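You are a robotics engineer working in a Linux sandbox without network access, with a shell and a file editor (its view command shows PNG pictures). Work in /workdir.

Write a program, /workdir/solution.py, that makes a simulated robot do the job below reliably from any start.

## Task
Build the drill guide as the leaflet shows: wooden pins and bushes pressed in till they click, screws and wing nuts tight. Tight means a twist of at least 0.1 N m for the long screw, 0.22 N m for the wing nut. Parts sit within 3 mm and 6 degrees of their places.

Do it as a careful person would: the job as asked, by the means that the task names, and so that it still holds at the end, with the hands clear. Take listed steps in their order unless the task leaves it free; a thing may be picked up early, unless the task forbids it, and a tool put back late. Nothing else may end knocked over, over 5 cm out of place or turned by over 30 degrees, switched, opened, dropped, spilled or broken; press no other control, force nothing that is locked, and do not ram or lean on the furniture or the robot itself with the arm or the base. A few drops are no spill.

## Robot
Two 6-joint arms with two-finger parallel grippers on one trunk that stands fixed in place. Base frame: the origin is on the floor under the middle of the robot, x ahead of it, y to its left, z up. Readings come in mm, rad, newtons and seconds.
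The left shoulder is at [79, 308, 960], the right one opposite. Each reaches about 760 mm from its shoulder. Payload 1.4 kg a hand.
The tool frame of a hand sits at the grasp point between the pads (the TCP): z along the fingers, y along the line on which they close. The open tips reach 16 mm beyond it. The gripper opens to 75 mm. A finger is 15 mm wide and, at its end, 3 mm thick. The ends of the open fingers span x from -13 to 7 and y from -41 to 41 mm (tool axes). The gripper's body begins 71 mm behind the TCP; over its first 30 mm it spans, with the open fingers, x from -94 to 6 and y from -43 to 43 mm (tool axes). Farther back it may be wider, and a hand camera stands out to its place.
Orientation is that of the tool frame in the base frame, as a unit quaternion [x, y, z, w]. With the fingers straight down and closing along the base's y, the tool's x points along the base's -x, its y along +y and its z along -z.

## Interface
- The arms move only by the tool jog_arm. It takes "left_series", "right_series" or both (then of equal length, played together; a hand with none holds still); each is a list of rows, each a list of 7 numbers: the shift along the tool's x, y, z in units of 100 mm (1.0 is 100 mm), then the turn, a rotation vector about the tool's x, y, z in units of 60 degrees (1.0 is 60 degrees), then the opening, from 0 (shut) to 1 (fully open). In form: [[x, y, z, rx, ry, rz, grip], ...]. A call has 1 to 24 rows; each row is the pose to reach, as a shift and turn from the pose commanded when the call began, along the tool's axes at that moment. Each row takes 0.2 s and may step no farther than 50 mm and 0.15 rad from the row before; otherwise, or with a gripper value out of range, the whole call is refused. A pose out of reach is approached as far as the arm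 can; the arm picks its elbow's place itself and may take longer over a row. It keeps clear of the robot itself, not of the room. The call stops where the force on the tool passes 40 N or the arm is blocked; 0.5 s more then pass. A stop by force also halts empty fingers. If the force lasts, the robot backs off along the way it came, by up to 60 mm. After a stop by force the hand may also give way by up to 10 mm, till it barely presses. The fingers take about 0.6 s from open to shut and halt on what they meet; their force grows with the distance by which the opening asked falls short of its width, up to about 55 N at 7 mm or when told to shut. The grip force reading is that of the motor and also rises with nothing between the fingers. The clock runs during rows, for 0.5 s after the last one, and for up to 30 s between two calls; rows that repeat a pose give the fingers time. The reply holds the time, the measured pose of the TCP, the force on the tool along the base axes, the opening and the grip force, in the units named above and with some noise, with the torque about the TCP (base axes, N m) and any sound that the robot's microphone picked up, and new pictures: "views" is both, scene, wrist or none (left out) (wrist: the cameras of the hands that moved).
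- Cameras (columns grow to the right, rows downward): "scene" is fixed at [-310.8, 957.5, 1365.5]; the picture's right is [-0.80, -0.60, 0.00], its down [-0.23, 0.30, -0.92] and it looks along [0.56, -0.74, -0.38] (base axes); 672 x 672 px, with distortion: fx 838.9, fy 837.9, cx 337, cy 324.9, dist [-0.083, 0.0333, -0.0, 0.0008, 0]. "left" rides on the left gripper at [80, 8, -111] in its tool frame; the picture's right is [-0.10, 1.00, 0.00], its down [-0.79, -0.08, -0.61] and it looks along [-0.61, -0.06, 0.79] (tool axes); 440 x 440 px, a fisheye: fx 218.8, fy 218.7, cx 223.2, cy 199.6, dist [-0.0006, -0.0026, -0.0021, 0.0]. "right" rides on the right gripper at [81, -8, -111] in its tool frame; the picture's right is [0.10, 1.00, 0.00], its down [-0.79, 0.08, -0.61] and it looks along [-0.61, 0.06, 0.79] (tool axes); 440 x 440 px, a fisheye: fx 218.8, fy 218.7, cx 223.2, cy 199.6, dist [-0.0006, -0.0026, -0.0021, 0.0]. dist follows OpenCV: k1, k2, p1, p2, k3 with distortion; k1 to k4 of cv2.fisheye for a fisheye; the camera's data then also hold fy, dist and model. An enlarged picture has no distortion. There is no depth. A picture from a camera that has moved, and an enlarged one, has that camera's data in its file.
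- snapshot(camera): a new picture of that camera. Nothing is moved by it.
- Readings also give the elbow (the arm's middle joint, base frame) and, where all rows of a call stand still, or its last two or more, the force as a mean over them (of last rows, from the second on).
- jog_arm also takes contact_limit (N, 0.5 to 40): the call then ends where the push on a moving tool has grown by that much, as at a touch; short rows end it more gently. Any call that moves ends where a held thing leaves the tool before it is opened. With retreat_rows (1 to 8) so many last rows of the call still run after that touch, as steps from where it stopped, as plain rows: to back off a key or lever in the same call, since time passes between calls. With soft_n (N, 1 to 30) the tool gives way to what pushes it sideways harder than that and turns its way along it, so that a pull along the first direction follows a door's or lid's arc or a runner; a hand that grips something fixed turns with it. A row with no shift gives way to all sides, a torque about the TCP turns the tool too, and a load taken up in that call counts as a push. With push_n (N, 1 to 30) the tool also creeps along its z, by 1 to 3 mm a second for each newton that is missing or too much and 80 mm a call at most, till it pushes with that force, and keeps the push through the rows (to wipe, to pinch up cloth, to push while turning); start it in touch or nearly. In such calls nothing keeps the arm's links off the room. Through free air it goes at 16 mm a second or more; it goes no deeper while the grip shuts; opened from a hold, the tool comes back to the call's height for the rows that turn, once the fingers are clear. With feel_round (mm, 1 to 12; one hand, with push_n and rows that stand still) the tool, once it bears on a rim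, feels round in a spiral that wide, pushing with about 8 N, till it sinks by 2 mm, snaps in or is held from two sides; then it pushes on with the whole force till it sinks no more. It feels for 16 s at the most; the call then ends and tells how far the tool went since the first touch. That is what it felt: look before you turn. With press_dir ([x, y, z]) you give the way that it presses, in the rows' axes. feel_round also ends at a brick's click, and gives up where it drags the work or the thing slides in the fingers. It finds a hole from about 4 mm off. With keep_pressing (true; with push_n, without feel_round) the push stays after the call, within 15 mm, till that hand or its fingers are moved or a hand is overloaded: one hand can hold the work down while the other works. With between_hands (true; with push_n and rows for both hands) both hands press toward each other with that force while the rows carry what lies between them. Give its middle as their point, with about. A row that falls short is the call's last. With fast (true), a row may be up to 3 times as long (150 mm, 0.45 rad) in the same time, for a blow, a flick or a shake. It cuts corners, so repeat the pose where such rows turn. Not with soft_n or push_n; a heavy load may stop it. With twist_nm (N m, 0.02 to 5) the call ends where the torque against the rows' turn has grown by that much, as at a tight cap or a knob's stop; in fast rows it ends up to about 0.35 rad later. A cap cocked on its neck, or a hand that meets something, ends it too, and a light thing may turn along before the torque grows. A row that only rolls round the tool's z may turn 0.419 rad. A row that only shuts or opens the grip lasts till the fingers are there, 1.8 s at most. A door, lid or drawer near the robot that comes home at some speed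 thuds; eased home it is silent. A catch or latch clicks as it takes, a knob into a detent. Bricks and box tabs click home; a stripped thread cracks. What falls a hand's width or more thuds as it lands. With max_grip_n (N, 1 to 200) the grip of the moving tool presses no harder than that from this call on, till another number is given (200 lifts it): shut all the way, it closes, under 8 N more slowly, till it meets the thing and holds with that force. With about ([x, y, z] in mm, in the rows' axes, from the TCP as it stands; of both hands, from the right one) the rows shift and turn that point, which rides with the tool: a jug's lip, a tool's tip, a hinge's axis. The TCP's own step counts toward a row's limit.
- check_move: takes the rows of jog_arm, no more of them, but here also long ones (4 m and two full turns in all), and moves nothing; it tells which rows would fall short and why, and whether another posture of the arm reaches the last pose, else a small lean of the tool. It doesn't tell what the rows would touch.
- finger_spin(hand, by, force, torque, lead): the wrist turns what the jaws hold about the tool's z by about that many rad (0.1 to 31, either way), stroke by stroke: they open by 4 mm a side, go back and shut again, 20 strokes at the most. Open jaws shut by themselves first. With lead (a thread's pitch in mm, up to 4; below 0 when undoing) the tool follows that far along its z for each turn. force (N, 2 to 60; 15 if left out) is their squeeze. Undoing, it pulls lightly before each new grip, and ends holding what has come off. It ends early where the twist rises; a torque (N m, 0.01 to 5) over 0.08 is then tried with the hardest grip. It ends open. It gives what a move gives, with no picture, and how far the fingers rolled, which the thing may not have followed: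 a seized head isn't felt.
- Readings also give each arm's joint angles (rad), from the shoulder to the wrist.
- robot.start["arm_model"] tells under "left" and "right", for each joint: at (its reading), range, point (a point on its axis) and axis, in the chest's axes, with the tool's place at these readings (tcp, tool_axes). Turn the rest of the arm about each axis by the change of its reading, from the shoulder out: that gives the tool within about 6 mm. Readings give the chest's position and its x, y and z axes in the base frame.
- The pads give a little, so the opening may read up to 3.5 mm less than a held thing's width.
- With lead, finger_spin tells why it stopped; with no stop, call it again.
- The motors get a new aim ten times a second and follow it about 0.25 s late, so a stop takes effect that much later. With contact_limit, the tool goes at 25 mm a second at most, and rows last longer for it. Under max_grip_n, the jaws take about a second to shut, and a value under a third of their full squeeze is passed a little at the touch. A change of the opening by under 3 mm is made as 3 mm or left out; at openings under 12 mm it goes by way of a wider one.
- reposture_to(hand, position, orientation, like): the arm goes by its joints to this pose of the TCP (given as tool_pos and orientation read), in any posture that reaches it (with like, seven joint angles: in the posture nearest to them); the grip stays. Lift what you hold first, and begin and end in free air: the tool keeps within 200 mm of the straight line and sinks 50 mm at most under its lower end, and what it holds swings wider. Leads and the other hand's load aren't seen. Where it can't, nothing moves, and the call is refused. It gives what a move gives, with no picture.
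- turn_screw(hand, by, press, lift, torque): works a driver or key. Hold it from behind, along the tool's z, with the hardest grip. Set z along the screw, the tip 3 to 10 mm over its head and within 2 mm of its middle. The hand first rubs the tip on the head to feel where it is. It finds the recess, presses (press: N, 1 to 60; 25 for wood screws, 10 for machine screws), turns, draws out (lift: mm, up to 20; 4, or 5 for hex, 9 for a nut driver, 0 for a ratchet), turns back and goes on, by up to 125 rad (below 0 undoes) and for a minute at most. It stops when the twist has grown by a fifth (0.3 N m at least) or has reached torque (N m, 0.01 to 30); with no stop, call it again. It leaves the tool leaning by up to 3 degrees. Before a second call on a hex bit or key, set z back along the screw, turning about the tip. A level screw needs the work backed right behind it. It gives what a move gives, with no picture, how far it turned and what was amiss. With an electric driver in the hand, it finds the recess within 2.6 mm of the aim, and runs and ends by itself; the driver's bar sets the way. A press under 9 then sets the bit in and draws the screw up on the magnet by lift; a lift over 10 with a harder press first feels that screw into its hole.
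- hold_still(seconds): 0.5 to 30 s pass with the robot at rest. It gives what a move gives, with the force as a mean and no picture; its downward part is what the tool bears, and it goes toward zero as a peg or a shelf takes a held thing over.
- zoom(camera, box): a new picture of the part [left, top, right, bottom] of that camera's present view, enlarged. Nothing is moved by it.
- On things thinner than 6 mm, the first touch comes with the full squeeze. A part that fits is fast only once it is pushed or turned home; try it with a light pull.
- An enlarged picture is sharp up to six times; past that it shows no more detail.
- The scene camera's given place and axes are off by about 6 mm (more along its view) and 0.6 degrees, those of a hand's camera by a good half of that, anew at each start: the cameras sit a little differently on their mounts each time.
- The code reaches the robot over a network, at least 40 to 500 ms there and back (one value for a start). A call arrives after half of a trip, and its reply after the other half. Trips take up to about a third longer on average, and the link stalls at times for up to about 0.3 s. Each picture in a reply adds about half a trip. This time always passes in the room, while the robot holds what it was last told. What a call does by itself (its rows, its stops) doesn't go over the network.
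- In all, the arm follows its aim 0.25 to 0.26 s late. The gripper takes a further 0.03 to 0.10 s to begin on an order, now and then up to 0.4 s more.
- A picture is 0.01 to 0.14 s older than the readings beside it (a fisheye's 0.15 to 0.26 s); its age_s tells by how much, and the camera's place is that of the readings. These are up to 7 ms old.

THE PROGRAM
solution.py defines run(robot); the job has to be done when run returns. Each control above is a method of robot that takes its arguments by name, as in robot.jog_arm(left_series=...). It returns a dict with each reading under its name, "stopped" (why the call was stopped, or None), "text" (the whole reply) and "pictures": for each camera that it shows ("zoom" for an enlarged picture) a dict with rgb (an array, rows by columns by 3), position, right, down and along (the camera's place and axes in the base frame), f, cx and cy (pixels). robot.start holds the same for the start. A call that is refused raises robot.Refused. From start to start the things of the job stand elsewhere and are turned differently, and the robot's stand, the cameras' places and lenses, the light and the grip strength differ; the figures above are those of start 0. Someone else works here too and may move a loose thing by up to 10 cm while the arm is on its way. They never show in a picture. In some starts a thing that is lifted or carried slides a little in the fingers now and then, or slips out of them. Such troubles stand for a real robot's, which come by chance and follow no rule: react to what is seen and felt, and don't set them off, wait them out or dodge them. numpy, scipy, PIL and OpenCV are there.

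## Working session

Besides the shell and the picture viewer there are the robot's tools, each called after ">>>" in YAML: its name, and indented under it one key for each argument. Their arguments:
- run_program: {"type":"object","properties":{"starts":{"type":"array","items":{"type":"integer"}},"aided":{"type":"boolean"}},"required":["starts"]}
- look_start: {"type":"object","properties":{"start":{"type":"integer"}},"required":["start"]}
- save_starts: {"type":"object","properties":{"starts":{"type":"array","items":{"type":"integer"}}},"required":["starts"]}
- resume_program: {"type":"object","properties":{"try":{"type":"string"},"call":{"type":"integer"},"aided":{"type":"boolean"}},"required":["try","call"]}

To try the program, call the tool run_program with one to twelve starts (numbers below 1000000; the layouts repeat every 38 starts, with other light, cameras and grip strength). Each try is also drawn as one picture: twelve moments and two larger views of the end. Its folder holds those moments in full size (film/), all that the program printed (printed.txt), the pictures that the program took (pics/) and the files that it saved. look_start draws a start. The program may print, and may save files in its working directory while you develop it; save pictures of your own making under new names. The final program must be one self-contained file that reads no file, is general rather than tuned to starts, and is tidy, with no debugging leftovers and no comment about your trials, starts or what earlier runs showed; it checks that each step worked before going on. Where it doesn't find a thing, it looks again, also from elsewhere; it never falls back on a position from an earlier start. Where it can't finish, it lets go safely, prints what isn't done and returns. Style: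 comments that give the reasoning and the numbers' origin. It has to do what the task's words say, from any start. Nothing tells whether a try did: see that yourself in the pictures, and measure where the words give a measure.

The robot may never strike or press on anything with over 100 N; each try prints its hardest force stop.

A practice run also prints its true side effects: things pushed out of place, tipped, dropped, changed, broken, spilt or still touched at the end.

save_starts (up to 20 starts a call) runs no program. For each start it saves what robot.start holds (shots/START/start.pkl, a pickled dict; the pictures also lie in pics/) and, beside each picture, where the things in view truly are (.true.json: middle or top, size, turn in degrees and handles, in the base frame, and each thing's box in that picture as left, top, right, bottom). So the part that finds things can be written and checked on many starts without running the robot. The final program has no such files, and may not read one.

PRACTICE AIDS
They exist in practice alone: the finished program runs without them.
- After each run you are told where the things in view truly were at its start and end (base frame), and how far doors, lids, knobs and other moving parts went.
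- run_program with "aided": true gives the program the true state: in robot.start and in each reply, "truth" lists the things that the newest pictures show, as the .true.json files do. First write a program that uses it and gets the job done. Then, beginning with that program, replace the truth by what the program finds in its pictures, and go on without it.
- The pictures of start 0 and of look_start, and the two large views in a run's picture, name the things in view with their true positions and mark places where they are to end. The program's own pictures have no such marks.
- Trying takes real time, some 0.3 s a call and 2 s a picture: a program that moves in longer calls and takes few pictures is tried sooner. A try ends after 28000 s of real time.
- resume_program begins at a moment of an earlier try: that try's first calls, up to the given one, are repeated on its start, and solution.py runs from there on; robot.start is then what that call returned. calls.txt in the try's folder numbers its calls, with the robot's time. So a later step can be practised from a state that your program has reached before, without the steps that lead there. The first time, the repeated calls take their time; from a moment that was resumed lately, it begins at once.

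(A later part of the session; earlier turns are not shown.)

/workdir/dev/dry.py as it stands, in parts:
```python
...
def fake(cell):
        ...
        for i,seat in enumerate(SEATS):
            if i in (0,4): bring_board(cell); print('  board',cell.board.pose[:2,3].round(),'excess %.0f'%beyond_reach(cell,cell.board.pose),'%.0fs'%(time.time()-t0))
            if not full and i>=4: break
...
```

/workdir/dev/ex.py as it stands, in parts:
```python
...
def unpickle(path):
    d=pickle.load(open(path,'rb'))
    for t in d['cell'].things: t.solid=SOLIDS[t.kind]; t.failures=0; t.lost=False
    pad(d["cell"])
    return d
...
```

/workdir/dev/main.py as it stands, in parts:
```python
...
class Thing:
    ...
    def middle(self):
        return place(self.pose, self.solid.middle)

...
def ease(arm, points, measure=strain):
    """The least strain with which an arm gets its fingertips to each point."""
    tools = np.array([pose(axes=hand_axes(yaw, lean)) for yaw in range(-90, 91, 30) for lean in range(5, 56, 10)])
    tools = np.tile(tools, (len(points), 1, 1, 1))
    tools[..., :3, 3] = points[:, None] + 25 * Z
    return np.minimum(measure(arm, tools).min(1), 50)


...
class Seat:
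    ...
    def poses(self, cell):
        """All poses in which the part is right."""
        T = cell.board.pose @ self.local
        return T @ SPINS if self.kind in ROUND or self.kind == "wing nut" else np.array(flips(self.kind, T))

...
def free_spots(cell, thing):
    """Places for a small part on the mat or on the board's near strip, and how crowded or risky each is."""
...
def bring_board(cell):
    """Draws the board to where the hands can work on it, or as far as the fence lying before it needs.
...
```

```bash
cd /workdir; sed -i 's/if i in (0,4): bring_board(cell); print/if i in (0,4): bring_board(cell); cell.lane=[]; print/' dev/dry.py; cat > /tmp/t2.py <<'EOF'
import sys; sys.path.insert(0,'/workdir/dev')
from dry import *
cell=unpickle('/workdir/runs/014_start2/found3.pk')['cell']; fake(cell); STATE['quiet']=('plan',)
import io,contextlib
with contextlib.redirect_stdout(io.StringIO()): bring_board(cell)
cell.lane=[]
pickle.dump([(t.kind,t.pose) for t in cell.things],open('/tmp/s2things.pk','wb'))
print([(t.kind,t.middle.round().tolist()) for t in cell.things])
t=cell.all('pin')[1]; pts,cr=free_spots(cell,t)
for seat in SEATS[:2]:
  goal=seat.poses(cell)[:1,:3,3]; print(goal,[ease(a,goal,fine_strain) for a in cell.arms])
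el,er=[ease(a,pts) for a in cell.arms]
for p,c,l,r in zip(pts,cr,el,er):
    if l<50 and r<50: print(p,'%.1f %.1f %.1f'%(c,l,r))
print(len(pts))
EOF
OMP_NUM_THREADS=1 python /tmp/t2.py
```

```text
[('plate', [389.0, -154.0, 769.0]), ('board', [428.0, -154.0, 768.0]), ('fence', [330.0, -155.0, 752.0]), ('pin', [525.0, 246.0, 764.0]), ('pin', [525.0, 288.0, 764.0]), ('washer', [475.0, -362.0, 753.0]), ('washer', [475.0, -422.0, 753.0]), ('stop block', [441.0, -495.0, 752.0]), ('stop block', [390.0, -402.0, 752.0]), ('blue bush', [483.0, 176.0, 753.0]), ('blue bush', [439.0, 110.0, 753.0]), ('blue bush', [349.0, 87.0, 753.0]), ('blue bush', [553.0, 376.0, 741.0]), ('red bush', [390.0, 98.0, 752.0]), ('red bush', [440.0, -377.0, 752.0]), ('red bush', [330.0, 284.0, 753.0]), ('index pin', [351.0, 130.0, 762.0]), ('wing nut', [604.0, -487.0, 750.0]), ('wing nut', [540.0, -377.0, 751.0]), ('screw', [369.0, 305.0, 747.0]), ('screw', [570.0, 253.0, 748.0])]
[[ 467.9 -106.2  751. ]] [array([21.1]), array([0.])]
[[ 467.3 -202.2  751. ]] [array([50.]), array([0.])]
[465.  73. 742.] 0.9 0.3 0.4
[490.  73. 742.] 1.0 0.4 0.6
[540. -27. 742.] 0.3 2.2 0.6
[540.  -2. 742.] 0.3 1.8 1.0
[540.  23. 742.] 0.3 1.8 1.0
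[540.  48. 742.] 0.2 1.1 1.0
[565.  -2. 742.] 0.0 3.1 1.0
[565.  23. 742.] 0.0 2.0 1.3
[565.  48. 742.] 0.0 1.8 1.8
[565.  73. 742.] 0.8 1.8 1.8
[590.  48. 742.] 0.0 2.9 2.1
[590.  73. 742.] 0.0 2.0 3.4
72
```

>>> run_program:
  starts: [2,4,5,14,16,17,18,41,44,47,49,51]

```text
start 2: the program ran to its end; ended at 3869 s after 2614 calls; force stops 1, the hardest at 63 N; side effects: none; picture: runs/081_start2/film.png
truly, at the start (base frame, mm): guide fence middle [555.0, -162.0, 752.0], turned -90.0 degrees; bush plate middle [485.0, -162.0, 748.0], turned -90.0 degrees; stop block middle [541.0, -546.0, 752.0], turned -94.0 degrees; wide washer middle [575.0, -412.0, 753.0], turned -90.0 degrees; stop block middle [523.0, -387.0, 752.0], turned -165.0 degrees; wide washer middle [575.0, -472.0, 753.0], turned -90.0 degrees; index pin middle [452.0, 80.0, 762.0], turned -33.0 degrees; blue drill bush middle [583.0, 125.0, 753.0], turned 86.0 degrees; red drill bush middle [518.0, 22.0, 752.0], turned 177.0 degrees; blue drill bush middle [539.0, 60.0, 752.0], turned 95.0 degrees; red drill bush middle [430.0, 234.0, 752.0], turned 130.0 degrees; blue drill bush middle [661.0, 329.0, 738.0], turned -72.0 degrees; red drill bush middle [430.0, -13.0, 752.0], turned 45.0 degrees; blue drill bush middle [449.0, 37.0, 752.0], turned -139.0 degrees; locating pin middle [625.0, 238.0, 764.0], turned -90.0 degrees; long screw middle [469.0, 255.0, 746.0], turned 15.0 degrees
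truly, at the end (base frame, mm): guide fence middle [540.0, -207.0, 773.0], turned -91.0 degrees; bush plate middle [530.0, -206.0, 789.0], turned -91.0 degrees; stop block middle [541.0, -546.0, 752.0], turned -94.0 degrees; wide washer middle [575.0, -412.0, 753.0], turned -90.0 degrees; stop block middle [492.0, -447.0, 752.0], turned -150.0 degrees; wide washer middle [575.0, -472.0, 753.0], turned -90.0 degrees; index pin middle [452.0, 80.0, 762.0], turned -33.0 degrees; blue drill bush middle [517.0, -238.0, 795.0], turned 34.0 degrees; red drill bush middle [517.0, -142.0, 795.0], turned 169.0 degrees; blue drill bush middle [517.0, -174.0, 795.0], turned 56.0 degrees; red drill bush middle [516.0, -270.0, 795.0], turned -7.0 degrees; blue drill bush middle [661.0, 329.0, 738.0], turned -72.0 degrees; red drill bush middle [517.0, -206.0, 795.0], turned 35.0 degrees; blue drill bush middle [518.0, -110.0, 795.0], turned -125.0 degrees; locating pin middle [539.0, -255.0, 773.0], turned -154.0 degrees; long screw middle [539.0, -287.0, 783.0], turned 164.0 degrees
[577] TROUBLE the pin is not home
[817] TROUBLE the fence does not go in
[1047] TROUBLE the fence does not go in
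[1377] TROUBLE the plate does not go in
[1392] TROUBLE the plate is not where it was seen
[1400] slab guesses [(array([ 391., -180.,  748.]), 0, np.float64(0.21)), (array([ 387., -182.,  769.]), 0, np.float64(0.47)), (array([ 387., -151.,  772.]), 2, np.float64(0.35)), (array([ 387., -184.,  771.]), 1, np.float64(0.51)), (array([ 387., -215.,  769.]), 1, np.float64(0.37)), (array([ 387., -183.,  771.]), 1, np.float64(0.49)), (array([ 387., -183.,  766.]), 1, np.float64(0.44)), (array([ 388., -214.,  762.]), 3, np.float64(0.37)), (array([ 387., -182.,  769.]), 2, np.float64(0.49))]
[1641] TROUBLE the plate does not go in
[2315] TROUBLE the blue bush is not felt where it is seen
[2373] TROUBLE the blue bush could not be taken
[2400] TROUBLE the blue bush is not felt where it is seen
[2492] TROUBLE the blue bush is nowhere to be seen
[2612] TROUBLE the blue bush is not felt where it is seen
[2612] CAP
[2614] END t=3869 cpu=230

start 4: the program ran to its end; ended at 2349 s after 1518 calls; force stops 0; side effects: none; picture: runs/081_start4/film.png
truly, at the start (base frame, mm): guide fence middle [355.0, -62.0, 752.0], turned -90.0 degrees; bush plate middle [290.0, -39.0, 748.0], turned 87.0 degrees; stop block middle [307.0, -391.0, 752.0], turned -55.0 degrees; wide washer middle [375.0, -312.0, 753.0], turned -90.0 degrees; stop block middle [407.0, -480.0, 752.0], turned 116.0 degrees; wide washer middle [375.0, -372.0, 753.0], turned -90.0 degrees; index pin middle [368.0, 383.0, 762.0], turned 88.0 degrees; blue drill bush middle [440.0, 383.0, 752.0], turned -49.0 degrees; red drill bush middle [464.0, 157.0, 752.0], turned 36.0 degrees; blue drill bush middle [258.0, 126.0, 752.0], turned -31.0 degrees; red drill bush middle [487.0, 235.0,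 752.0], turned -156.0 degrees; blue drill bush middle [253.0, 183.0, 752.0], turned 10.0 degrees; red drill bush middle [297.0, 375.0, 752.0], turned 128.0 degrees; blue drill bush middle [261.0, 261.0, 752.0], turned -64.0 degrees; locating pin middle [425.0, 338.0, 764.0], turned -90.0 degrees; long screw middle [306.0, 101.0, 746.0], turned -28.0 degrees
truly, at the end (base frame, mm): guide fence middle [511.0, -62.0, 773.0], turned -91.0 degrees; bush plate middle [501.0, -61.0, 789.0], turned -91.0 degrees; stop block middle [474.0, 93.0, 773.0], turned -91.0 degrees; wide washer middle [474.0, 94.0, 784.0], turned 19.0 degrees; stop block middle [468.0, -217.0, 773.0], turned 89.0 degrees; wide washer middle [469.0, -216.0, 784.0], turned -70.0 degrees; index pin middle [513.0, -61.0, 805.0], turned 116.0 degrees; blue drill bush middle [487.0, -157.0, 795.0], turned -112.0 degrees; red drill bush middle [490.0, 3.0, 795.0], turned 80.0 degrees; blue drill bush middle [490.0, 35.0, 795.0], turned 72.0 degrees; red drill bush middle [488.0, -61.0, 795.0], turned -148.0 degrees; blue drill bush middle [489.0, -29.0, 795.0], turned -52.0 degrees; red drill bush middle [487.0, -125.0, 795.0], turned -4.0 degrees; blue drill bush middle [488.0, -93.0, 795.0], turned -19.0 degrees; locating pin middle [511.0, -110.0, 773.0], turned -127.0 degrees; long screw middle [513.0, 18.0, 783.0], turned -151.0 degrees
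[1518] END t=2349 cpu=180

start 5: the program ran to its end; ended at 3795 s after 2384 calls; force stops 0; side effects: none; picture: runs/081_start5/film.png
truly, at the start (base frame, mm): guide fence middle [455.0, -12.0, 752.0], turned -90.0 degrees; bush plate middle [362.0, -96.0, 748.0], turned -88.0 degrees; stop block middle [367.0, -295.0, 752.0], turned 148.0 degrees; wide washer middle [475.0, -262.0, 753.0], turned -90.0 degrees; stop block middle [410.0, -371.0, 752.0], turned 136.0 degrees; wide washer middle [475.0, -322.0, 753.0], turned -90.0 degrees; index pin middle [383.0, 57.0, 762.0], turned 120.0 degrees; blue drill bush middle [433.0, 383.0, 753.0], turned -90.0 degrees; red drill bush middle [559.0, 265.0, 752.0], turned -53.0 degrees; blue drill bush middle [391.0, 124.0, 752.0], turned 58.0 degrees; red drill bush middle [341.0, 250.0, 752.0], turned -69.0 degrees; blue drill bush middle [343.0, 382.0, 752.0], turned -141.0 degrees; red drill bush middle [443.0, 474.0, 740.0], turned -59.0 degrees; blue drill bush middle [333.0, 160.0, 752.0], turned -135.0 degrees; locating pin middle [525.0, 388.0, 764.0], turned -90.0 degrees; long screw middle [589.0, 357.0, 746.0], turned 101.0 degrees
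truly, at the end (base frame, mm): guide fence middle [494.0, -17.0, 773.0], turned -88.0 degrees; bush plate middle [483.0, -17.0, 789.0], turned -90.0 degrees; stop block middle [589.0, 3.0, 752.0], turned 91.0 degrees; wide washer middle [475.0, -262.0, 753.0], turned -90.0 degrees; stop block middle [410.0, -371.0, 752.0], turned 136.0 degrees; wide washer middle [475.0, -322.0, 753.0], turned -90.0 degrees; index pin middle [492.0, -401.0, 762.0], turned 60.0 degrees; blue drill bush middle [469.0, -113.0, 793.0], turned -171.0 degrees; red drill bush middle [469.0, 47.0, 794.0], turned -25.0 degrees; blue drill bush middle [469.0, -49.0, 794.0], turned 96.0 degrees; red drill bush middle [469.0, -17.0, 794.0], turned -142.0 degrees; blue drill bush middle [469.0, 79.0, 795.0], turned -44.0 degrees; red drill bush middle [469.0, -81.0, 793.0], turned 160.0 degrees; blue drill bush middle [469.0, 15.0, 794.0], turned -136.0 degrees; locating pin middle [493.0, -65.0, 791.0], turned -97.0 degrees; long screw middle [492.0, 62.0, 783.0], turned -79.0 degrees
lab guesses [(array([ 439., -112.,  768.]), 0, np.float64(0.2)), (array([ 450., -117.,  768.]), 0, np.float64(0.44))]
[774] TROUBLE the blue bush is not where it was seen
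[799] TROUBLE the board does not show where it was seen
[828] slab guesses [(array([ 438., -118.,  768.]), 0, np.float64(0.21)), (array([ 450., -117.,  768.]), 0, np.float64(0.46))]
[846] TROUBLE the board does not show where it was seen
[874] slab guesses [(array([ 438., -111.,  768.]), 0, np.float64(0.17)), (array([ 450., -117.,  769.]), 0, np.float64(0.44))]
[891] TROUBLE the board does not show where it was seen
[920] slab guesses [(array([ 438., -110.,  768.]), 0, np.float64(0.18)), (array([ 450., -117.,  768.]), 0, np.float64(0.44))]
[969] TROUBLE the board does not show where it was seen
[986] slab guesses [(array([ 436., -118.,  768.]), 0, np.float64(0.21)), (array([ 451., -117.,  768.]), 0, np.float64(0.54))]
[994] TROUBLE the board does not show where it was seen
[994] FAILED 6 blue bush
[1011] slab guesses [(array([ 442., -116.,  768.]), 0, np.float64(0.26)), (array([ 451., -118.,  768.]), 0, np.float64(0.53))]
[1074] TROUBLE the board does not show where it was seen
[1091] slab guesses [(array([ 438., -117.,  768.]), 0, np.float64(0.22)), (array([ 448., -117.,  768.]), 0, np.float64(0.51))]
[1099] TROUBLE the board does not show where it was seen
[1116] slab guesses [(array([ 439., -117.,  768.]), 0, np.float64(0.22)), (array([ 448., -117.,  768.]), 0, np.float64(0.48))]
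[1124] TROUBLE the board does not show where it was seen
[1141] slab guesses [(array([ 438., -117.,  768.]), 0, np.float64(0.22)), (array([ 451., -118.,  768.]), 0, np.float64(0.51))]
[1149] TROUBLE the board does not show where it was seen
[1166] slab guesses [(array([ 438., -117.,  768.]), 0, np.float64(0.21)), (array([ 451., -118.,  769.]), 0, np.float64(0.49))]
[1174] TROUBLE the board does not show where it was seen
[1191] slab guesses [(array([ 439., -116.,  768.]), 0, np.float64(0.23)), (array([ 448., -117.,  768.]), 0, np.float64(0.5))]
[1199] TROUBLE the board does not show where it was seen
[1199] FAILED 7 red bush
[1216] slab guesses [(array([ 438., -118.,  768.]), 0, np.float64(0.22)), (array([ 448., -117.,  768.]), 0, np.float64(0.5))]
[1926] TROUBLE the board does not show where it was seen
[1953] slab guesses [(array([ 437., -124.,  768.]), 0, np.float64(0.17)), (array([ 451., -118.,  768.]), 0, np.float64(0.47))]
[2370] TROUBLE the stop block does not go in
[2370] CAP
[2384] END t=3794 cpu=325

start 14: the program crashed; ended at 3328 s after 1914 calls; force stops 0; side effects: none; picture: runs/081_start14/film.png
truly, at the start (base frame, mm): guide fence middle [505.0, -112.0, 752.0], turned -90.0 degrees; bush plate middle [435.0, -112.0, 748.0], turned -90.0 degrees; stop block middle [631.0, -414.0, 752.0], turned 116.0 degrees; wide washer middle [525.0, -362.0, 753.0], turned -90.0 degrees; stop block middle [417.0, -286.0, 752.0], turned -83.0 degrees; wide washer middle [525.0, -422.0, 753.0], turned -90.0 degrees; index pin middle [617.0, 325.0, 762.0], turned 160.0 degrees; blue drill bush middle [633.0, 232.0, 752.0], turned 67.0 degrees; red drill bush middle [418.0, 148.0, 752.0], turned -56.0 degrees; blue drill bush middle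 [397.0, 191.0, 752.0], turned -81.0 degrees; red drill bush middle [465.0, 98.0, 752.0], turned 79.0 degrees; blue drill bush middle [557.0, 374.0, 740.0], turned -34.0 degrees; red drill bush middle [416.0, 59.0, 752.0], turned 12.0 degrees; blue drill bush middle [414.0, 234.0, 752.0], turned -4.0 degrees; locating pin middle [575.0, 288.0, 764.0], turned -90.0 degrees; long screw middle [385.0, 25.0, 746.0], turned -167.0 degrees
truly, at the end (base frame, mm): guide fence middle [488.0, -106.0, 773.0], turned -87.0 degrees; bush plate middle [479.0, -107.0, 789.0], turned -87.0 degrees; stop block middle [440.0, 46.0, 773.0], turned -86.0 degrees; wide washer middle [525.0, -362.0, 753.0], turned -90.0 degrees; stop block middle [456.0, -262.0, 773.0], turned -88.0 degrees; wide washer middle [525.0, -422.0, 753.0], turned -90.0 degrees; index pin middle [617.0, 325.0, 762.0], turned 160.0 degrees; blue drill bush middle [633.0, 232.0, 752.0], turned 67.0 degrees; red drill bush middle [466.0, -107.0, 795.0], turned -94.0 degrees; blue drill bush middle [467.0, -139.0, 795.0], turned 161.0 degrees; red drill bush middle [592.0, -350.0, 752.0], turned 23.0 degrees; blue drill bush middle [557.0, 374.0, 740.0], turned -34.0 degrees; red drill bush middle [469.0, -171.0, 795.0], turned 148.0 degrees; blue drill bush middle [471.0, -203.0, 795.0], turned -148.0 degrees; locating pin middle [491.0, -154.0, 773.0], turned 154.0 degrees; long screw middle [484.0, -26.0, 783.0], turned 149.0 degrees
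e it was seen
[1639] TROUBLE no free way for the right hand
[1639] TROUBLE no free way for the right hand
[1639] TROUBLE no free way for the right hand
[1639] TROUBLE no free way for the right hand
[1639] TROUBLE no free way for the right hand
[1639] TROUBLE no free way for the right hand
[1639] FAILED 15 washer
[1639] TROUBLE no free way for the right hand
[1639] TROUBLE no free way for the right hand
[1639] TROUBLE no free way for the right hand
[1639] TROUBLE no free way for the right hand
[1639] TROUBLE no free way for the right hand
[1639] TROUBLE no free way for the right hand
[1639] FAILED 16 washer
[1639] TROUBLE no free way for the right hand
[1639] TROUBLE no free way for the right hand
[1639] TROUBLE no free way for the right hand
[1639] TROUBLE no free way for the right hand
[1725] TROUBLE no free way for the right hand
[1725] TROUBLE no free way for the right hand
[1725] FAILED 17 wing nut
[1794] TROUBLE no free way for the right hand
[1815] TROUBLE no free way for the right hand
[1914] TROUBLE no free way for the right hand
[1914] TROUBLE no free way for the right hand
[1914] TROUBLE no free way for the right hand
[1914] TROUBLE no free way for the right hand
[1914] FAILED 18 wing nut
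[1914] TROUBLE no free way for the right hand
[1914] TROUBLE no free way for the right hand
[1914] TROUBLE no free way for the right hand
[1914] TROUBLE no free way for the right hand
[1914] TROUBLE no free way for the right hand
[1914] TROUBLE no free way for the right hand
[1914] FAILED 19 index pin
[1914] END t=3328 cpu=453
Traceback (most recent call last):
  File "solution.py", line 12, in run
    trial(robot,tries=6,cap=3700)
    ~~~~~^^^^^^^^^^^^^^^^^^^^^^^^
  File "/workdir/dev/ex.py", line 111, in trial
    free_hands(cell); stand_clear(cell)
                      ~~~~~~~~~~~^^^^^^
  File "/workdir/dev/main.py", line 2920, in stand_clear
    cell.park(arm)
    ~~~~~~~~~^^^^^
  File "/workdir/dev/main.py", line 1069, in park
    self.travel(arm, self.home(arm), alone=False)
    ~~~~~~~~~~~^^^^^^^^^^^^^^^^^^^^^^^^^^^^^^^^^^
  File "/workdir/dev/main.py", line 1135, in travel
    raise NoWay(f"no free way for the {arm.name} hand") if lack > 4 else Trouble(f"the {arm.name} arm was stopped: {stopped}")
main.NoWay: no free way for the right hand

start 16: the program ran to its end; ended at 3797 s after 1953 calls; force stops 0; side effects: none; picture: runs/081_start16/film.png
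truly, at the start (base frame, mm): guide fence middle [505.0, -112.0, 752.0], turned -90.0 degrees; bush plate middle [435.0, -112.0, 748.0], turned -90.0 degrees; stop block middle [551.0, -507.0, 752.0], turned -161.0 degrees; wide washer middle [525.0, -362.0, 753.0], turned -90.0 degrees; stop block middle [441.0, -277.0, 752.0], turned -149.0 degrees; wide washer middle [525.0, -422.0, 753.0], turned -90.0 degrees; index pin middle [395.0, 126.0, 762.0], turned 76.0 degrees; blue drill bush middle [413.0, 272.0, 752.0], turned 85.0 degrees; red drill bush middle [540.0, 105.0, 752.0], turned 122.0 degrees; blue drill bush middle [493.0, 158.0, 752.0], turned -38.0 degrees; red drill bush middle [519.0, 313.0, 752.0], turned 138.0 degrees; blue drill bush middle [471.0, 352.0, 740.0], turned 63.0 degrees; red drill bush middle [445.0, 50.0, 752.0], turned -112.0 degrees; blue drill bush middle [630.0, 194.0, 752.0], turned 105.0 degrees; locating pin middle [575.0, 288.0, 764.0], turned -90.0 degrees; long screw middle [404.0, 188.0, 746.0], turned 29.0 degrees
truly, at the end (base frame, mm): guide fence middle [509.0, -110.0, 773.0], turned -92.0 degrees; bush plate middle [499.0, -110.0, 789.0], turned -91.0 degrees; stop block middle [464.0, -264.0, 773.0], turned -91.0 degrees; wide washer middle [473.0, 46.0, 784.0], turned -77.0 degrees; stop block middle [473.0, 46.0, 773.0], turned -92.0 degrees; wide washer middle [464.0, -264.0, 784.0], turned -147.0 degrees; index pin middle [395.0, 126.0, 762.0], turned 75.0 degrees; blue drill bush middle [485.0, -142.0, 795.0], turned -17.0 degrees; red drill bush middle [487.0, -46.0, 795.0], turned 19.0 degrees; blue drill bush middle [488.0, -14.0, 795.0], turned -110.0 degrees; red drill bush middle [484.0, -174.0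, 795.0], turned 126.0 degrees; blue drill bush middle [483.0, -206.0, 795.0], turned -70.0 degrees; red drill bush middle [486.0, -110.0, 795.0], turned -176.0 degrees; blue drill bush middle [487.0, -78.0, 795.0], turned 44.0 degrees; locating pin middle [507.0, -158.0, 773.0], turned -174.0 degrees; long screw middle [460.0, -51.0, 767.0], turned -155.0 degrees
[641] TROUBLE the screw is not in its seat
[743] TROUBLE no hand gets the screw at [423. -39. 770.] to its seat
[743] TROUBLE no hand gets the screw at [423. -39. 770.] to its seat
[813] TROUBLE no hand gets the screw at [423. -41. 770.] to its seat
[813] TROUBLE no hand gets the screw at [423. -41. 770.] to its seat
[813] TROUBLE no hand gets the screw at [423. -41. 770.] to its seat
[813] TROUBLE no hand gets the screw at [423. -41. 770.] to its seat
[813] TROUBLE no hand gets the screw at [423. -41. 770.] to its seat
[813] TROUBLE no hand gets the screw at [423. -41. 770.] to its seat
[813] FAILED 5 screw
[1952] CAP
[1953] END t=3797 cpu=365

start 17: the program ran to its end; ended at 3016 s after 1601 calls; force stops 1, the hardest at 60 N; side effects: none; picture: runs/081_start17/film.png
truly, at the start (base frame, mm): guide fence middle [405.0, -62.0, 752.0], turned -90.0 degrees; bush plate middle [335.0, -62.0, 748.0], turned -90.0 degrees; stop block middle [333.0, -276.0, 752.0], turned 18.0 degrees; wide washer middle [425.0, -312.0, 753.0], turned -90.0 degrees; stop block middle [331.0, -472.0, 752.0], turned -6.0 degrees; wide washer middle [425.0, -372.0, 753.0], turned -90.0 degrees; index pin middle [375.0, 308.0, 759.0], turned 18.0 degrees; blue drill bush middle [533.0, 176.0, 752.0], turned 79.0 degrees; red drill bush middle [357.0, 180.0, 752.0], turned 21.0 degrees; blue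 drill bush middle [375.0, 375.0, 752.0], turned 151.0 degrees; red drill bush middle [284.0, 202.0, 752.0], turned -23.0 degrees; blue drill bush middle [308.0, 319.0, 752.0], turned 53.0 degrees; red drill bush middle [439.0, 358.0, 752.0], turned -96.0 degrees; blue drill bush middle [323.0, 427.0, 740.0], turned -83.0 degrees; locating pin middle [475.0, 338.0, 764.0], turned -90.0 degrees; long screw middle [286.0, 272.0, 746.0], turned 14.0 degrees
truly, at the end (base frame, mm): guide fence middle [498.0, -70.0, 773.0], turned -91.0 degrees; bush plate middle [488.0, -70.0, 789.0], turned -91.0 degrees; stop block middle [459.0, 85.0, 773.0], turned 89.0 degrees; wide washer middle [460.0, 86.0, 784.0], turned -32.0 degrees; stop block middle [456.0, -225.0, 773.0], turned 89.0 degrees; index pin middle [500.0, -70.0, 805.0], turned -21.0 degrees; blue drill bush middle [476.0, 26.0, 795.0], turned -162.0 degrees; red drill bush middle [476.0, -6.0, 795.0], turned 75.0 degrees; blue drill bush middle [475.0, -102.0, 795.0], turned 63.0 degrees; red drill bush middle [475.0, -70.0, 795.0], turned 10.0 degrees; blue drill bush middle [476.0, -38.0, 795.0], turned 100.0 degrees; red drill bush middle [475.0, -134.0, 795.0], turned -98.0 degrees; blue drill bush middle [474.0, -166.0, 795.0], turned 93.0 degrees; long screw middle [499.0, 10.0, 783.0], turned 125.0 degrees; long screw middle [497.0, -150.0, 783.0], turned -106.0 degrees; wing nut middle [460.0, 85.0, 795.0], turned 158.0 degrees
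[248] TROUBLE the pin is not home
[369] TROUBLE no hand gets the screw at [604. 224. 746.] to its seat
[413] TROUBLE no hand gets the screw at [604. 224. 746.] to its seat
[434] TROUBLE the screw does not sit in the fingers as it was taken
[1601] END t=3016 cpu=181

start 18: the program ran to its end; ended at 1594 s after 752 calls; force stops 1, the hardest at 49 N; side effects: jig fence on the floor; jig plate on the floor; picture: runs/081_start18/film.png
truly, at the start (base frame, mm): guide fence middle [505.0, -12.0, 752.0], turned -90.0 degrees; bush plate middle [420.0, 17.0, 748.0], turned -93.0 degrees; stop block middle [465.0, -232.0, 752.0], turned 98.0 degrees; wide washer middle [525.0, -262.0, 753.0], turned -90.0 degrees; stop block middle [470.0, -307.0, 752.0], turned -25.0 degrees; wide washer middle [525.0, -322.0, 753.0], turned -90.0 degrees; index pin middle [475.0, 279.0, 759.0], turned -166.0 degrees; blue drill bush middle [598.0, 447.0, 741.0], turned -19.0 degrees; red drill bush middle [396.0, 432.0, 752.0], turned -116.0 degrees; blue drill bush middle [390.0, 192.0, 752.0], turned 109.0 degrees; red drill bush middle [533.0, 400.0, 752.0], turned 163.0 degrees; blue drill bush middle [617.0, 221.0, 752.0], turned 34.0 degrees; red drill bush middle [498.0, 234.0, 752.0], turned -78.0 degrees; blue drill bush middle [399.0, 291.0, 752.0], turned -148.0 degrees; locating pin middle [575.0, 388.0, 764.0], turned -90.0 degrees; long screw middle [499.0, 450.0, 741.0], turned 55.0 degrees
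truly, at the end (base frame, mm): guide fence middle [421.0, -9.0, 10.0], turned -61.0 degrees; bush plate middle [339.0, -19.0, 6.0], turned 116.0 degrees; stop block middle [566.0, -403.0, 752.0], turned 0.0 degrees; wide washer middle [525.0, -262.0, 753.0], turned -90.0 degrees; stop block middle [470.0, -307.0, 752.0], turned -25.0 degrees; wide washer middle [525.0, -322.0, 753.0], turned -90.0 degrees; index pin middle [475.0, 279.0, 759.0], turned -166.0 degrees; blue drill bush middle [598.0, 447.0, 740.0], turned -18.0 degrees; red drill bush middle [396.0, 432.0, 752.0], turned -116.0 degrees; blue drill bush middle [619.0, -249.0, 752.0], turned 36.0 degrees; red drill bush middle [533.0, 400.0, 752.0], turned 163.0 degrees; blue drill bush middle [617.0, 221.0, 752.0], turned 34.0 degrees; red drill bush middle [498.0, 234.0, 752.0], turned -78.0 degrees; blue drill bush middle [399.0, 291.0, 752.0], turned -148.0 degrees; locating pin middle [521.0, -60.0, 773.0], turned -76.0 degrees; long screw middle [499.0, 451.0, 740.0], turned 51.0 degrees
[559] TROUBLE no hand gets the fence at [ 342. -110.  752.] to its seat
[645] TROUBLE the fence is not felt where it is seen
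[661] slab guesses [(array([ 341., -124.,  751.]), 0, np.float64(0.49)), (array([ 341., -131.,  754.]), 4, np.float64(0.55)), (array([ 341., -167.,  756.]), 5, np.float64(0.55)), (array([ 341., -130.,  754.]), 4, np.float64(0.56)), (array([ 341., -101.,  752.]), 4, np.float64(0.53)), (array([342., -58., 749.]), 4, np.float64(0.5)), (array([ 310., -129.,  751.]), 2, np.float64(0.45))]
[743] slab guesses [(array([680., 142., 752.]), 0, np.float64(0.24)), (array([ 340., -124.,  751.]), 0, np.float64(0.32)), (array([ 380., -113.,  753.]), 2, np.float64(0.32)), (array([ 361., -113.,  753.]), 3, np.float64(0.17)), (array([340., -99., 751.]), 2, np.float64(0.35)), (array([341.,  -4., 749.]), 1, np.float64(0.32)), (array([ 340., -126.,  752.]), 2, np.float64(0.34)), (array([ 340., -125.,  751.]), 2, np.float64(0.34))]
[750] TROUBLE no hand gets the fence at [342. -96. 751.] to its seat
[750] TROUBLE no hand gets the fence at [342. -96. 751.] to its seat
[750] TROUBLE no hand gets the fence at [342. -96. 751.] to its seat
[750] TROUBLE no hand gets the fence at [342. -96. 751.] to its seat
[750] FAILED 2 fence
[752] END t=1594 cpu=173

start 41: the program ran to its end; ended at 3735 s after 2085 calls; force stops 3, the hardest at 51 N; side effects: none; picture: runs/081_start41/film.png
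truly, at the start (base frame, mm): guide fence middle [449.0, -36.0, 752.0], turned 92.0 degrees; bush plate middle [385.0, -12.0, 748.0], turned -90.0 degrees; stop block middle [363.0, -418.0, 752.0], turned -135.0 degrees; wide washer middle [475.0, -262.0, 753.0], turned -90.0 degrees; stop block middle [408.0, -252.0, 752.0], turned -101.0 degrees; wide washer middle [475.0, -322.0, 753.0], turned -90.0 degrees; index pin middle [353.0, 220.0, 762.0], turned -94.0 degrees; blue drill bush middle [384.0, 445.0, 741.0], turned -77.0 degrees; red drill bush middle [447.0, 179.0, 752.0], turned 77.0 degrees; blue drill bush middle [352.0, 393.0, 752.0], turned -114.0 degrees; red drill bush middle [589.0, 236.0, 752.0], turned 49.0 degrees; blue drill bush middle [573.0, 387.0, 752.0], turned -48.0 degrees; red drill bush middle [332.0, 99.0, 752.0], turned -138.0 degrees; blue drill bush middle [366.0, 332.0, 752.0], turned -34.0 degrees; locating pin middle [525.0, 388.0, 764.0], turned -90.0 degrees; long screw middle [567.0, 272.0, 746.0], turned 174.0 degrees
truly, at the end (base frame, mm): guide fence middle [505.0, 20.0, 773.0], turned 91.0 degrees; bush plate middle [495.0, 20.0, 789.0], turned -89.0 degrees; stop block middle [467.0, -137.0, 773.0], turned -89.0 degrees; wide washer middle [462.0, 175.0, 784.0], turned -18.0 degrees; stop block middle [461.0, 174.0, 773.0], turned 91.0 degrees; wide washer middle [467.0, -137.0, 784.0], turned -68.0 degrees; index pin middle [353.0, 220.0, 762.0], turned -94.0 degrees; blue drill bush middle [483.0, -76.0, 795.0], turned 21.0 degrees; red drill bush middle [481.0, 84.0, 795.0], turned 100.0 degrees; blue drill bush middle [482.0, -12.0, 795.0], turned 154.0 degrees; red drill bush middle [482.0, 20.0, 795.0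], turned -136.0 degrees; blue drill bush middle [481.0, 52.0, 795.0], turned 80.0 degrees; red drill bush middle [482.0, -44.0, 795.0], turned 151.0 degrees; blue drill bush middle [481.0, 116.0, 795.0], turned -91.0 degrees; locating pin middle [505.0, -28.0, 773.0], turned -44.0 degrees; long screw middle [503.0, 100.0, 783.0], turned 114.0 degrees
[175] TROUBLE the plate is not where it was seen
[189] slab guesses [(array([ 386., -162.,  748.]), 0, np.float64(0.63)), (array([ 381., -177.,  769.]), 0, np.float64(0.24)), (array([ 386., -131.,  748.]), 0, np.float64(0.4)), (array([ 386., -162.,  749.]), 0, np.float64(0.66)), (array([ 386., -163.,  749.]), 1, np.float64(0.66)), (array([ 386., -130.,  751.]), 2, np.float64(0.44)), (array([ 386., -163.,  749.]), 0, np.float64(0.65)), (array([ 386., -163.,  749.]), 0, np.float64(0.66)), (array([ 386., -162.,  749.]), 1, np.float64(0.66))]
[438] TROUBLE the pin is not home
[561] TROUBLE the screw has slipped out of the fingers
[659] TROUBLE the screw is not felt where it is seen
[863] TROUBLE the screw touches sooner than it could as it was taken
[910] TROUBLE the screw is not felt where it is seen
[971] TROUBLE the screw is not felt where it is seen
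[1032] TROUBLE the screw is not felt where it is seen
[1088] TROUBLE the screw is not felt where it is seen
[1140] TROUBLE the screw is not felt where it is seen
[1140] FAILED 5 screw
[1344] TROUBLE the blue bush is not home
[1482] TROUBLE the red bush is not home
[1507] TROUBLE the red bush is not home
[1756] TROUBLE the board has moved
[1999] TROUBLE the wing nut is not felt where it is seen
[2019] TROUBLE the wing nut is not where it was seen
[2045] TROUBLE the wing nut is not where it was seen
[2083] TROUBLE the wing nut is not felt where it is seen
[2083] CAP
[2085] END t=3734 cpu=487

start 44: the program ran to its end; ended at 2873 s after 1767 calls; force stops 1, the hardest at 40 N; side effects: none; picture: runs/081_start44/film.png
truly, at the start (base frame, mm): guide fence middle [371.0, -139.0, 752.0], turned 92.0 degrees; bush plate middle [255.0, -93.0, 748.0], turned -90.0 degrees; stop block middle [262.0, -534.0, 752.0], turned 56.0 degrees; wide washer middle [375.0, -362.0, 753.0], turned -90.0 degrees; stop block middle [438.0, -378.0, 752.0], turned 41.0 degrees; wide washer middle [375.0, -422.0, 753.0], turned -90.0 degrees; index pin middle [263.0, 214.0, 750.0], turned 92.0 degrees; blue drill bush middle [343.0, 330.0, 752.0], turned 123.0 degrees; red drill bush middle [231.0, 347.0, 741.0], turned -75.0 degrees; blue drill bush middle [364.0, 140.0, 752.0], turned 17.0 degrees; red drill bush middle [322.0, 114.0, 752.0], turned -156.0 degrees; blue drill bush middle [248.0, 175.0, 752.0], turned 89.0 degrees; red drill bush middle [243.0, 292.0, 752.0], turned -33.0 degrees; blue drill bush middle [481.0, 136.0, 752.0], turned -47.0 degrees; locating pin middle [425.0, 288.0, 764.0], turned -90.0 degrees; long screw middle [496.0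, 326.0, 746.0], turned 87.0 degrees
truly, at the end (base frame, mm): guide fence middle [511.0, -113.0, 773.0], turned 89.0 degrees; bush plate middle [501.0, -112.0, 789.0], turned -91.0 degrees; stop block middle [469.0, -267.0, 773.0], turned 89.0 degrees; wide washer middle [473.0, 43.0, 784.0], turned 14.0 degrees; stop block middle [472.0, 43.0, 773.0], turned 91.0 degrees; wide washer middle [469.0, -266.0, 784.0], turned -159.0 degrees; index pin middle [512.0, -113.0, 804.0], turned -51.0 degrees; blue drill bush middle [487.0, -208.0, 795.0], turned 107.0 degrees; red drill bush middle [487.0, -176.0, 795.0], turned 108.0 degrees; blue drill bush middle [488.0, -80.0, 795.0], turned 1.0 degrees; red drill bush middle [489.0, -48.0, 795.0], turned -134.0 degrees; blue drill bush middle [488.0, -144.0, 795.0], turned -2.0 degrees; red drill bush middle [488.0, -112.0, 795.0], turned -140.0 degrees; blue drill bush middle [489.0, -16.0, 795.0], turned -76.0 degrees; long screw middle [510.0, -192.0, 783.0], turned -32.0 degrees; wing nut middle [469.0, -267.0, 795.0], turned -160.0 degrees
[278] TROUBLE the plate is not where it was seen
[286] slab guesses [(array([436., -47., 748.]), 0, np.float64(0.73)), (array([426., -58., 769.]), 0, np.float64(0.22)), (array([347., -84., 748.]), 0, np.float64(0.17)), (array([436., -47., 748.]), 2, np.float64(0.73)), (array([436., -47., 748.]), 2, np.float64(0.73)), (array([434., -78., 748.]), 2, np.float64(0.51)), (array([435., -46., 747.]), 1, np.float64(0.49)), (array([435., -78., 748.]), 2, np.float64(0.51)), (array([436., -47., 748.]), 1, np.float64(0.73))]
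[334] TROUBLE the screw has slipped out of the fingers
[1344] TROUBLE the wing nut has slipped in the fingers
[1767] END t=2873 cpu=214

start 47: the program ran to its end; ended at 915 s after 496 calls; force stops 0; side effects: none; picture: runs/081_start47/film.png
truly, at the start (base frame, mm): guide fence middle [455.0, -162.0, 752.0], turned -90.0 degrees; bush plate middle [385.0, -162.0, 748.0], turned -90.0 degrees; stop block middle [364.0, -406.0, 752.0], turned 34.0 degrees; wide washer middle [475.0, -412.0, 753.0], turned -90.0 degrees; stop block middle [482.0, -529.0, 752.0], turned -177.0 degrees; wide washer middle [475.0, -472.0, 753.0], turned -90.0 degrees; index pin middle [580.0, 258.0, 762.0], turned 155.0 degrees; blue drill bush middle [377.0, -21.0, 752.0], turned 109.0 degrees; red drill bush middle [340.0, 64.0, 752.0], turned -57.0 degrees; blue drill bush middle [330.0, -50.0, 752.0], turned -88.0 degrees; red drill bush middle [573.0, 141.0, 752.0], turned -131.0 degrees; blue drill bush middle [334.0, -15.0, 752.0], turned -7.0 degrees; red drill bush middle [597.0, 195.0, 752.0], turned -86.0 degrees; blue drill bush middle [337.0, 196.0, 752.0], turned 121.0 degrees; locating pin middle [525.0, 238.0, 764.0], turned -90.0 degrees; long screw middle [565.0, 193.0, 746.0], turned 99.0 degrees
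truly, at the end (base frame, mm): guide fence middle [380.0, -191.0, 752.0], turned -89.0 degrees; bush plate middle [424.0, -191.0, 769.0], turned -89.0 degrees; stop block middle [590.0, -303.0, 752.0], turned 90.0 degrees; wide washer middle [475.0, -412.0, 753.0], turned -90.0 degrees; stop block middle [482.0, -529.0, 752.0], turned -177.0 degrees; wide washer middle [475.0, -472.0, 753.0], turned -90.0 degrees; index pin middle [580.0, 258.0, 762.0], turned 155.0 degrees; blue drill bush middle [540.0, -475.0, 752.0], turned -17.0 degrees; red drill bush middle [340.0, 64.0, 752.0], turned -57.0 degrees; blue drill bush middle [465.0, 72.0, 752.0], turned -58.0 degrees; red drill bush middle [573.0, 141.0, 752.0], turned -131.0 degrees; blue drill bush middle [414.0, -551.0, 752.0], turned -55.0 degrees; red drill bush middle [597.0, 195.0, 752.0], turned -86.0 degrees; blue drill bush middle [337.0, 196.0, 752.0], turned 121.0 degrees; locating pin middle [505.0, -237.0, 773.0], turned -179.0 degrees; long screw middle [565.0, 193.0, 746.0], turned 99.0 degrees
[459] TROUBLE the fence has slipped out of the fingers
[469] slab guesses [(array([ 380., -142.,  752.]), 0, np.float64(0.72)), (array([ 413., -138.,  787.]), 1, np.float64(0.2)), (array([ 380., -142.,  751.]), 1, np.float64(0.72)), (array([ 380., -142.,  751.]), 1, np.float64(0.72)), (array([ 381., -238.,  751.]), 1, np.float64(0.59)), (array([ 380., -171.,  751.]), 1, np.float64(0.6)), (array([ 381., -152.,  766.]), 1, np.float64(0.37)), (array([ 382., -216.,  763.]), 2, np.float64(0.33))]
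[494] TROUBLE no hand gets the fence at [ 380. -141.  751.] to its seat
[494] TROUBLE no hand gets the fence at [ 380. -141.  751.] to its seat
[494] TROUBLE no hand gets the fence at [ 380. -141.  751.] to its seat
[494] TROUBLE no hand gets the fence at [ 380. -141.  751.] to its seat
[494] TROUBLE no hand gets the fence at [ 380. -141.  751.] to its seat
[494] FAILED 2 fence
[496] END t=915 cpu=137

start 49: the program ran to its end; ended at 2803 s after 1740 calls; force stops 0; side effects: none; picture: runs/081_start49/film.png
truly, at the start (base frame, mm): guide fence middle [417.0, -27.0, 752.0], turned 88.0 degrees; bush plate middle [335.0, -12.0, 748.0], turned -90.0 degrees; stop block middle [292.0, -269.0, 752.0], turned -174.0 degrees; wide washer middle [425.0, -262.0, 753.0], turned -90.0 degrees; stop block middle [358.0, -431.0, 752.0], turned 18.0 degrees; wide washer middle [425.0, -322.0, 753.0], turned -90.0 degrees; index pin middle [435.0, 202.0, 762.0], turned -47.0 degrees; blue drill bush middle [362.0, 445.0, 741.0], turned -11.0 degrees; red drill bush middle [415.0, 245.0, 752.0], turned -78.0 degrees; blue drill bush middle [294.0, 434.0, 752.0], turned -155.0 degrees; red drill bush middle [286.0, 301.0, 752.0], turned -16.0 degrees; blue drill bush middle [516.0, 354.0, 752.0], turned 163.0 degrees; red drill bush middle [373.0, 160.0, 752.0], turned 18.0 degrees; blue drill bush middle [287.0, 179.0, 752.0], turned -95.0 degrees; locating pin middle [475.0, 388.0, 764.0], turned -90.0 degrees; long screw middle [585.0, 204.0, 746.0], turned 61.0 degrees
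truly, at the end (base frame, mm): guide fence middle [491.0, -19.0, 773.0], turned 88.0 degrees; bush plate middle [481.0, -18.0, 789.0], turned -92.0 degrees; stop block middle [455.0, 137.0, 773.0], turned -92.0 degrees; wide washer middle [455.0, 138.0, 784.0], turned -113.0 degrees; stop block middle [447.0, -173.0, 773.0], turned 88.0 degrees; wide washer middle [447.0, -172.0, 784.0], turned -70.0 degrees; index pin middle [492.0, -18.0, 804.0], turned -107.0 degrees; blue drill bush middle [467.0, -50.0, 795.0], turned -29.0 degrees; red drill bush middle [468.0, -18.0, 795.0], turned -109.0 degrees; blue drill bush middle [466.0, -113.0, 795.0], turned 47.0 degrees; red drill bush middle [466.0, -81.0, 795.0], turned 2.0 degrees; blue drill bush middle [469.0, 14.0, 795.0], turned -66.0 degrees; red drill bush middle [470.0, 46.0, 795.0], turned 42.0 degrees; blue drill bush middle [471.0, 78.0, 795.0], turned 8.0 degrees; locating pin middle [490.0, -66.0, 773.0], turned 149.0 degrees; long screw middle [489.0, -98.0, 783.0], turned -82.0 degrees
[471] TROUBLE no hand gets the screw at [635. 104. 747.] to its seat
[580] TROUBLE no hand gets the screw at [635. 104. 747.] to its seat
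[580] TROUBLE no hand gets the screw at [635. 104. 747.] to its seat
[1122] TROUBLE the left arm was stopped: a pose was out of reach
[1740] END t=2803 cpu=164

start 51: the program ran to its end; ended at 1389 s after 680 calls; force stops 1, the hardest at 40 N; side effects: jig fence on the floor; picture: runs/081_start51/film.png
truly, at the start (base frame, mm): guide fence middle [555.0, -12.0, 752.0], turned -90.0 degrees; bush plate middle [485.0, -12.0, 748.0], turned -90.0 degrees; stop block middle [637.0, -374.0, 752.0], turned 11.0 degrees; wide washer middle [575.0, -262.0, 753.0], turned -90.0 degrees; stop block middle [506.0, -260.0, 752.0], turned -24.0 degrees; wide washer middle [575.0, -322.0, 753.0], turned -90.0 degrees; index pin middle [451.0, 301.0, 762.0], turned -125.0 degrees; blue drill bush middle [502.0, 430.0, 752.0], turned -27.0 degrees; red drill bush middle [484.0, 220.0, 752.0], turned 158.0 degrees; blue drill bush middle [432.0, 343.0, 752.0], turned 126.0 degrees; red drill bush middle [654.0, 382.0, 752.0], turned 76.0 degrees; blue drill bush middle [441.0, 154.0, 752.0], turned 117.0 degrees; red drill bush middle [550.0, 251.0, 752.0], turned 155.0 degrees; blue drill bush middle [533.0, 340.0, 753.0], turned -111.0 degrees; locating pin middle [625.0, 388.0, 764.0], turned -90.0 degrees; long screw middle [689.0, 347.0, 746.0], turned -20.0 degrees
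truly, at the end (base frame, mm): guide fence middle [315.0, 2.0, 10.0], turned -104.0 degrees; bush plate middle [462.0, 105.0, 765.0], turned -91.0 degrees; stop block middle [637.0, -374.0, 752.0], turned 11.0 degrees; wide washer middle [575.0, -262.0, 753.0], turned -90.0 degrees; stop block middle [506.0, -260.0, 752.0], turned -24.0 degrees; wide washer middle [575.0, -322.0, 753.0], turned -90.0 degrees; index pin middle [451.0, 301.0, 762.0], turned -125.0 degrees; blue drill bush middle [502.0, 430.0, 752.0], turned -27.0 degrees; blue drill bush middle [432.0, 343.0, 752.0], turned 126.0 degrees; red drill bush middle [654.0, 382.0, 752.0], turned 76.0 degrees; blue drill bush middle [518.0, -352.0, 752.0], turned 70.0 degrees; red drill bush middle [550.0, 251.0, 752.0], turned 155.0 degrees; blue drill bush middle [530.0, 337.0, 751.0], turned -87.0 degrees; locating pin middle [570.0, -47.0, 772.0], turned -106.0 degrees; long screw middle [690.0, 346.0, 746.0], turned -20.0 degrees; wing nut middle [458.0, -400.0, 750.0], turned 179.0 degrees
[505] TROUBLE the fence is not felt where it is seen
[517] slab guesses [(array([330., -89., 752.]), 0, np.float64(0.69)), (array([329., -89., 753.]), 0, np.float64(0.67)), (array([330., -89., 752.]), 2, np.float64(0.7)), (array([329., -52., 757.]), 4, np.float64(0.59)), (array([329.,   8., 756.]), 4, np.float64(0.53)), (array([ 329., -118.,  755.]), 4, np.float64(0.56)), (array([329., -75., 759.]), 4, np.float64(0.57)), (array([329., -88., 755.]), 4, np.float64(0.65))]
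[587] TROUBLE the fence is not where it was seen
[601] slab guesses [(array([336., -81., 753.]), 2, np.float64(0.34)), (array([307., -33., 751.]), 2, np.float64(0.31)), (array([307., -76., 752.]), 2, np.float64(0.32)), (array([307.,   9., 751.]), 1, np.float64(0.3)), (array([ 307., -163.,  751.]), 1, np.float64(0.35)), (array([352., -13., 783.]), 1, np.float64(0.3)), (array([ 306., -118.,  754.]), 3, np.float64(0.35))]
[612] TROUBLE the fence is not where it was seen
[626] slab guesses [(array([339., -78., 753.]), 2, np.float64(0.36)), (array([307., -24., 760.]), 1, np.float64(0.29)), (array([307.,  19., 758.]), 0, np.float64(0.32)), (array([307., -61., 755.]), 2, np.float64(0.29)), (array([307., -99., 755.]), 1, np.float64(0.31)), (array([306., -29., 763.]), 2, np.float64(0.3)), (array([ 307., -154.,  754.]), 1, np.float64(0.3))]
[634] TROUBLE the fence is not where it was seen
[648] slab guesses [(array([336., -73., 753.]), 2, np.float64(0.32)), (array([307., -60., 754.]), 2, np.float64(0.3)), (array([307., -19., 755.]), 1, np.float64(0.28)), (array([307.,  25., 756.]), 0, np.float64(0.31)), (array([353.,  -1., 788.]), 0, np.float64(0.29)), (array([307., -32., 766.]), 2, np.float64(0.3)), (array([307., -98., 753.]), 1, np.float64(0.31))]
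[656] TROUBLE the fence is not where it was seen
[670] slab guesses [(array([338., -73., 753.]), 2, np.float64(0.41)), (array([307., -77., 753.]), 3, np.float64(0.39)), (array([307., -38., 753.]), 4, np.float64(0.4)), (array([ 307., -159.,  754.]), 4, np.float64(0.4)), (array([ 307., -119.,  753.]), 4, np.float64(0.39)), (array([307.,   1., 753.]), 4, np.float64(0.4)), (array([ 307., -173.,  754.]), 3, np.float64(0.41))]
[678] TROUBLE the fence is not where it was seen
[678] FAILED 2 fence
[680] END t=1389 cpu=138
```

```bash
cd /workdir; cat dev/notes.sh; W=170 dev/notes.sh 081_start18 545 752 'lower|slab guesses' | head -50
```

```text
#!/bin/bash
# notes.sh RUN FROM TO [exclude-regex]: the notes between two call numbers
grep NOTE /workdir/runs/$1/log.txt | sed 's/  NOTE //; s/np.float64//g; s/  */ /g; s/\[ /[/g; s/ \]/]/g' | awk -v a=$2 -v b=$3 '{n=substr($1,2)+0; if(n>=a&&n<=b)print}' | grep -Ev "^\[[0-9]+\] (${4:-lower|push }|stock)" | cut -c1-${W:-170}
[545] in hand screw 0.78 [9.1 -3.5 -7.4] [-0.2 -1.6 -0.] #61
[559] look screw 0.66 [-8.6 2.8 -0.3] 83.50 #62
[559] plan fence [342. -109.8 751.8] 0 []
[559] TROUBLE no hand gets the fence at [342. -110. 752.] to its seat
[559] plan fence [342. -109.8 751.8] 0 [(4.0, 'r', 27, True)]
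[564] look fence 0.60 [-0.6 1.9 -1.] 0.25 #63
[574] floor -17.24 7.99
[581] grip 24.10 30 [-7. -3.2 -9.4] [10.8 13.5 0.8]
[583] plan fence [341.4 -107.9 750.8] 0 [(7.7, 'r', 21, True)]
[585] look fence 0.60 [0.3 -1.9 0.2] 0.25 #64
[595] floor -16.73 8.36
[601] grip 24.40 30 [-4.8 -1.6 -7.2] [-0.1 -3.2 0.6]
[603] plan fence [341.7 -109.7 751.1] 0 [(4.8, 'r', 21, True)]
[605] look fence 0.59 [-0. -1.3 0.1] 0.25 #65
[615] floor -17.03 8.46
[622] grip 24.40 30 [-5.9 -2.8 -8.9] [10.2 9.5 4.1]
[624] plan fence [341.6 -111. 751.2] 0 [(6.6, 'r', 21, True)]
[626] look fence 0.58 [0.4 -1.1 0.] 0.25 #66
[636] floor -17.00 8.48
[643] grip 23.60 30 [-5.8 -3.7 -8.8] [6.2 7. 0.6]
[645] TROUBLE the fence is not felt where it is seen
[661] seek 0.70 [-0.7 -3.4 0.2] 0.50 #67
[663] look fence 0.48 [-7.2 3.7 0.2] 4.44 #68
[665] look fence 0.46 [-7.4 0.2 0.1] 4.23 #69
[667] look fence 0.48 [-7. 0.7 0.2] 4.61 #70
[745] look fence 0.53 [-4.2 1. 0.2] 1.98 #71
[745] plan fence [336.2 -97.7 751.2] 2 [(3.3, 'l', 27, True)]
[750] look fence 0.53 [6. 2.1 -0.3] 1.98 #72
[750] plan fence [342.2 -95.6 750.8] 2 []
[750] plan fence [342.2 -95.6 750.8] 2 []
[750] plan fence [342.2 -95.6 750.8] 2 []
[750] TROUBLE no hand gets the fence at [342. -96. 751.] to its seat
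[750] plan fence [342.2 -95.6 750.8] 2 []
[750] plan fence [342.2 -95.6 750.8] 2 []
[750] plan fence [342.2 -95.6 750.8] 2 []
[750] TROUBLE no hand gets the fence at [342. -96. 751.] to its seat
[750] plan fence [342.2 -95.6 750.8] 2 []
[750] plan fence [342.2 -95.6 750.8] 2 []
[750] plan fence [342.2 -95.6 750.8] 2 []
[750] TROUBLE no hand gets the fence at [342. -96. 751.] to its seat
[750] plan fence [342.2 -95.6 750.8] 2 []
[750] plan fence [342.2 -95.6 750.8] 2 []
[750] plan fence [342.2 -95.6 750.8] 2 []
[750] TROUBLE no hand gets the fence at [342. -96. 751.] to its seat
[750] FAILED 2 fence
[752] END t=1594 cpu=173
```

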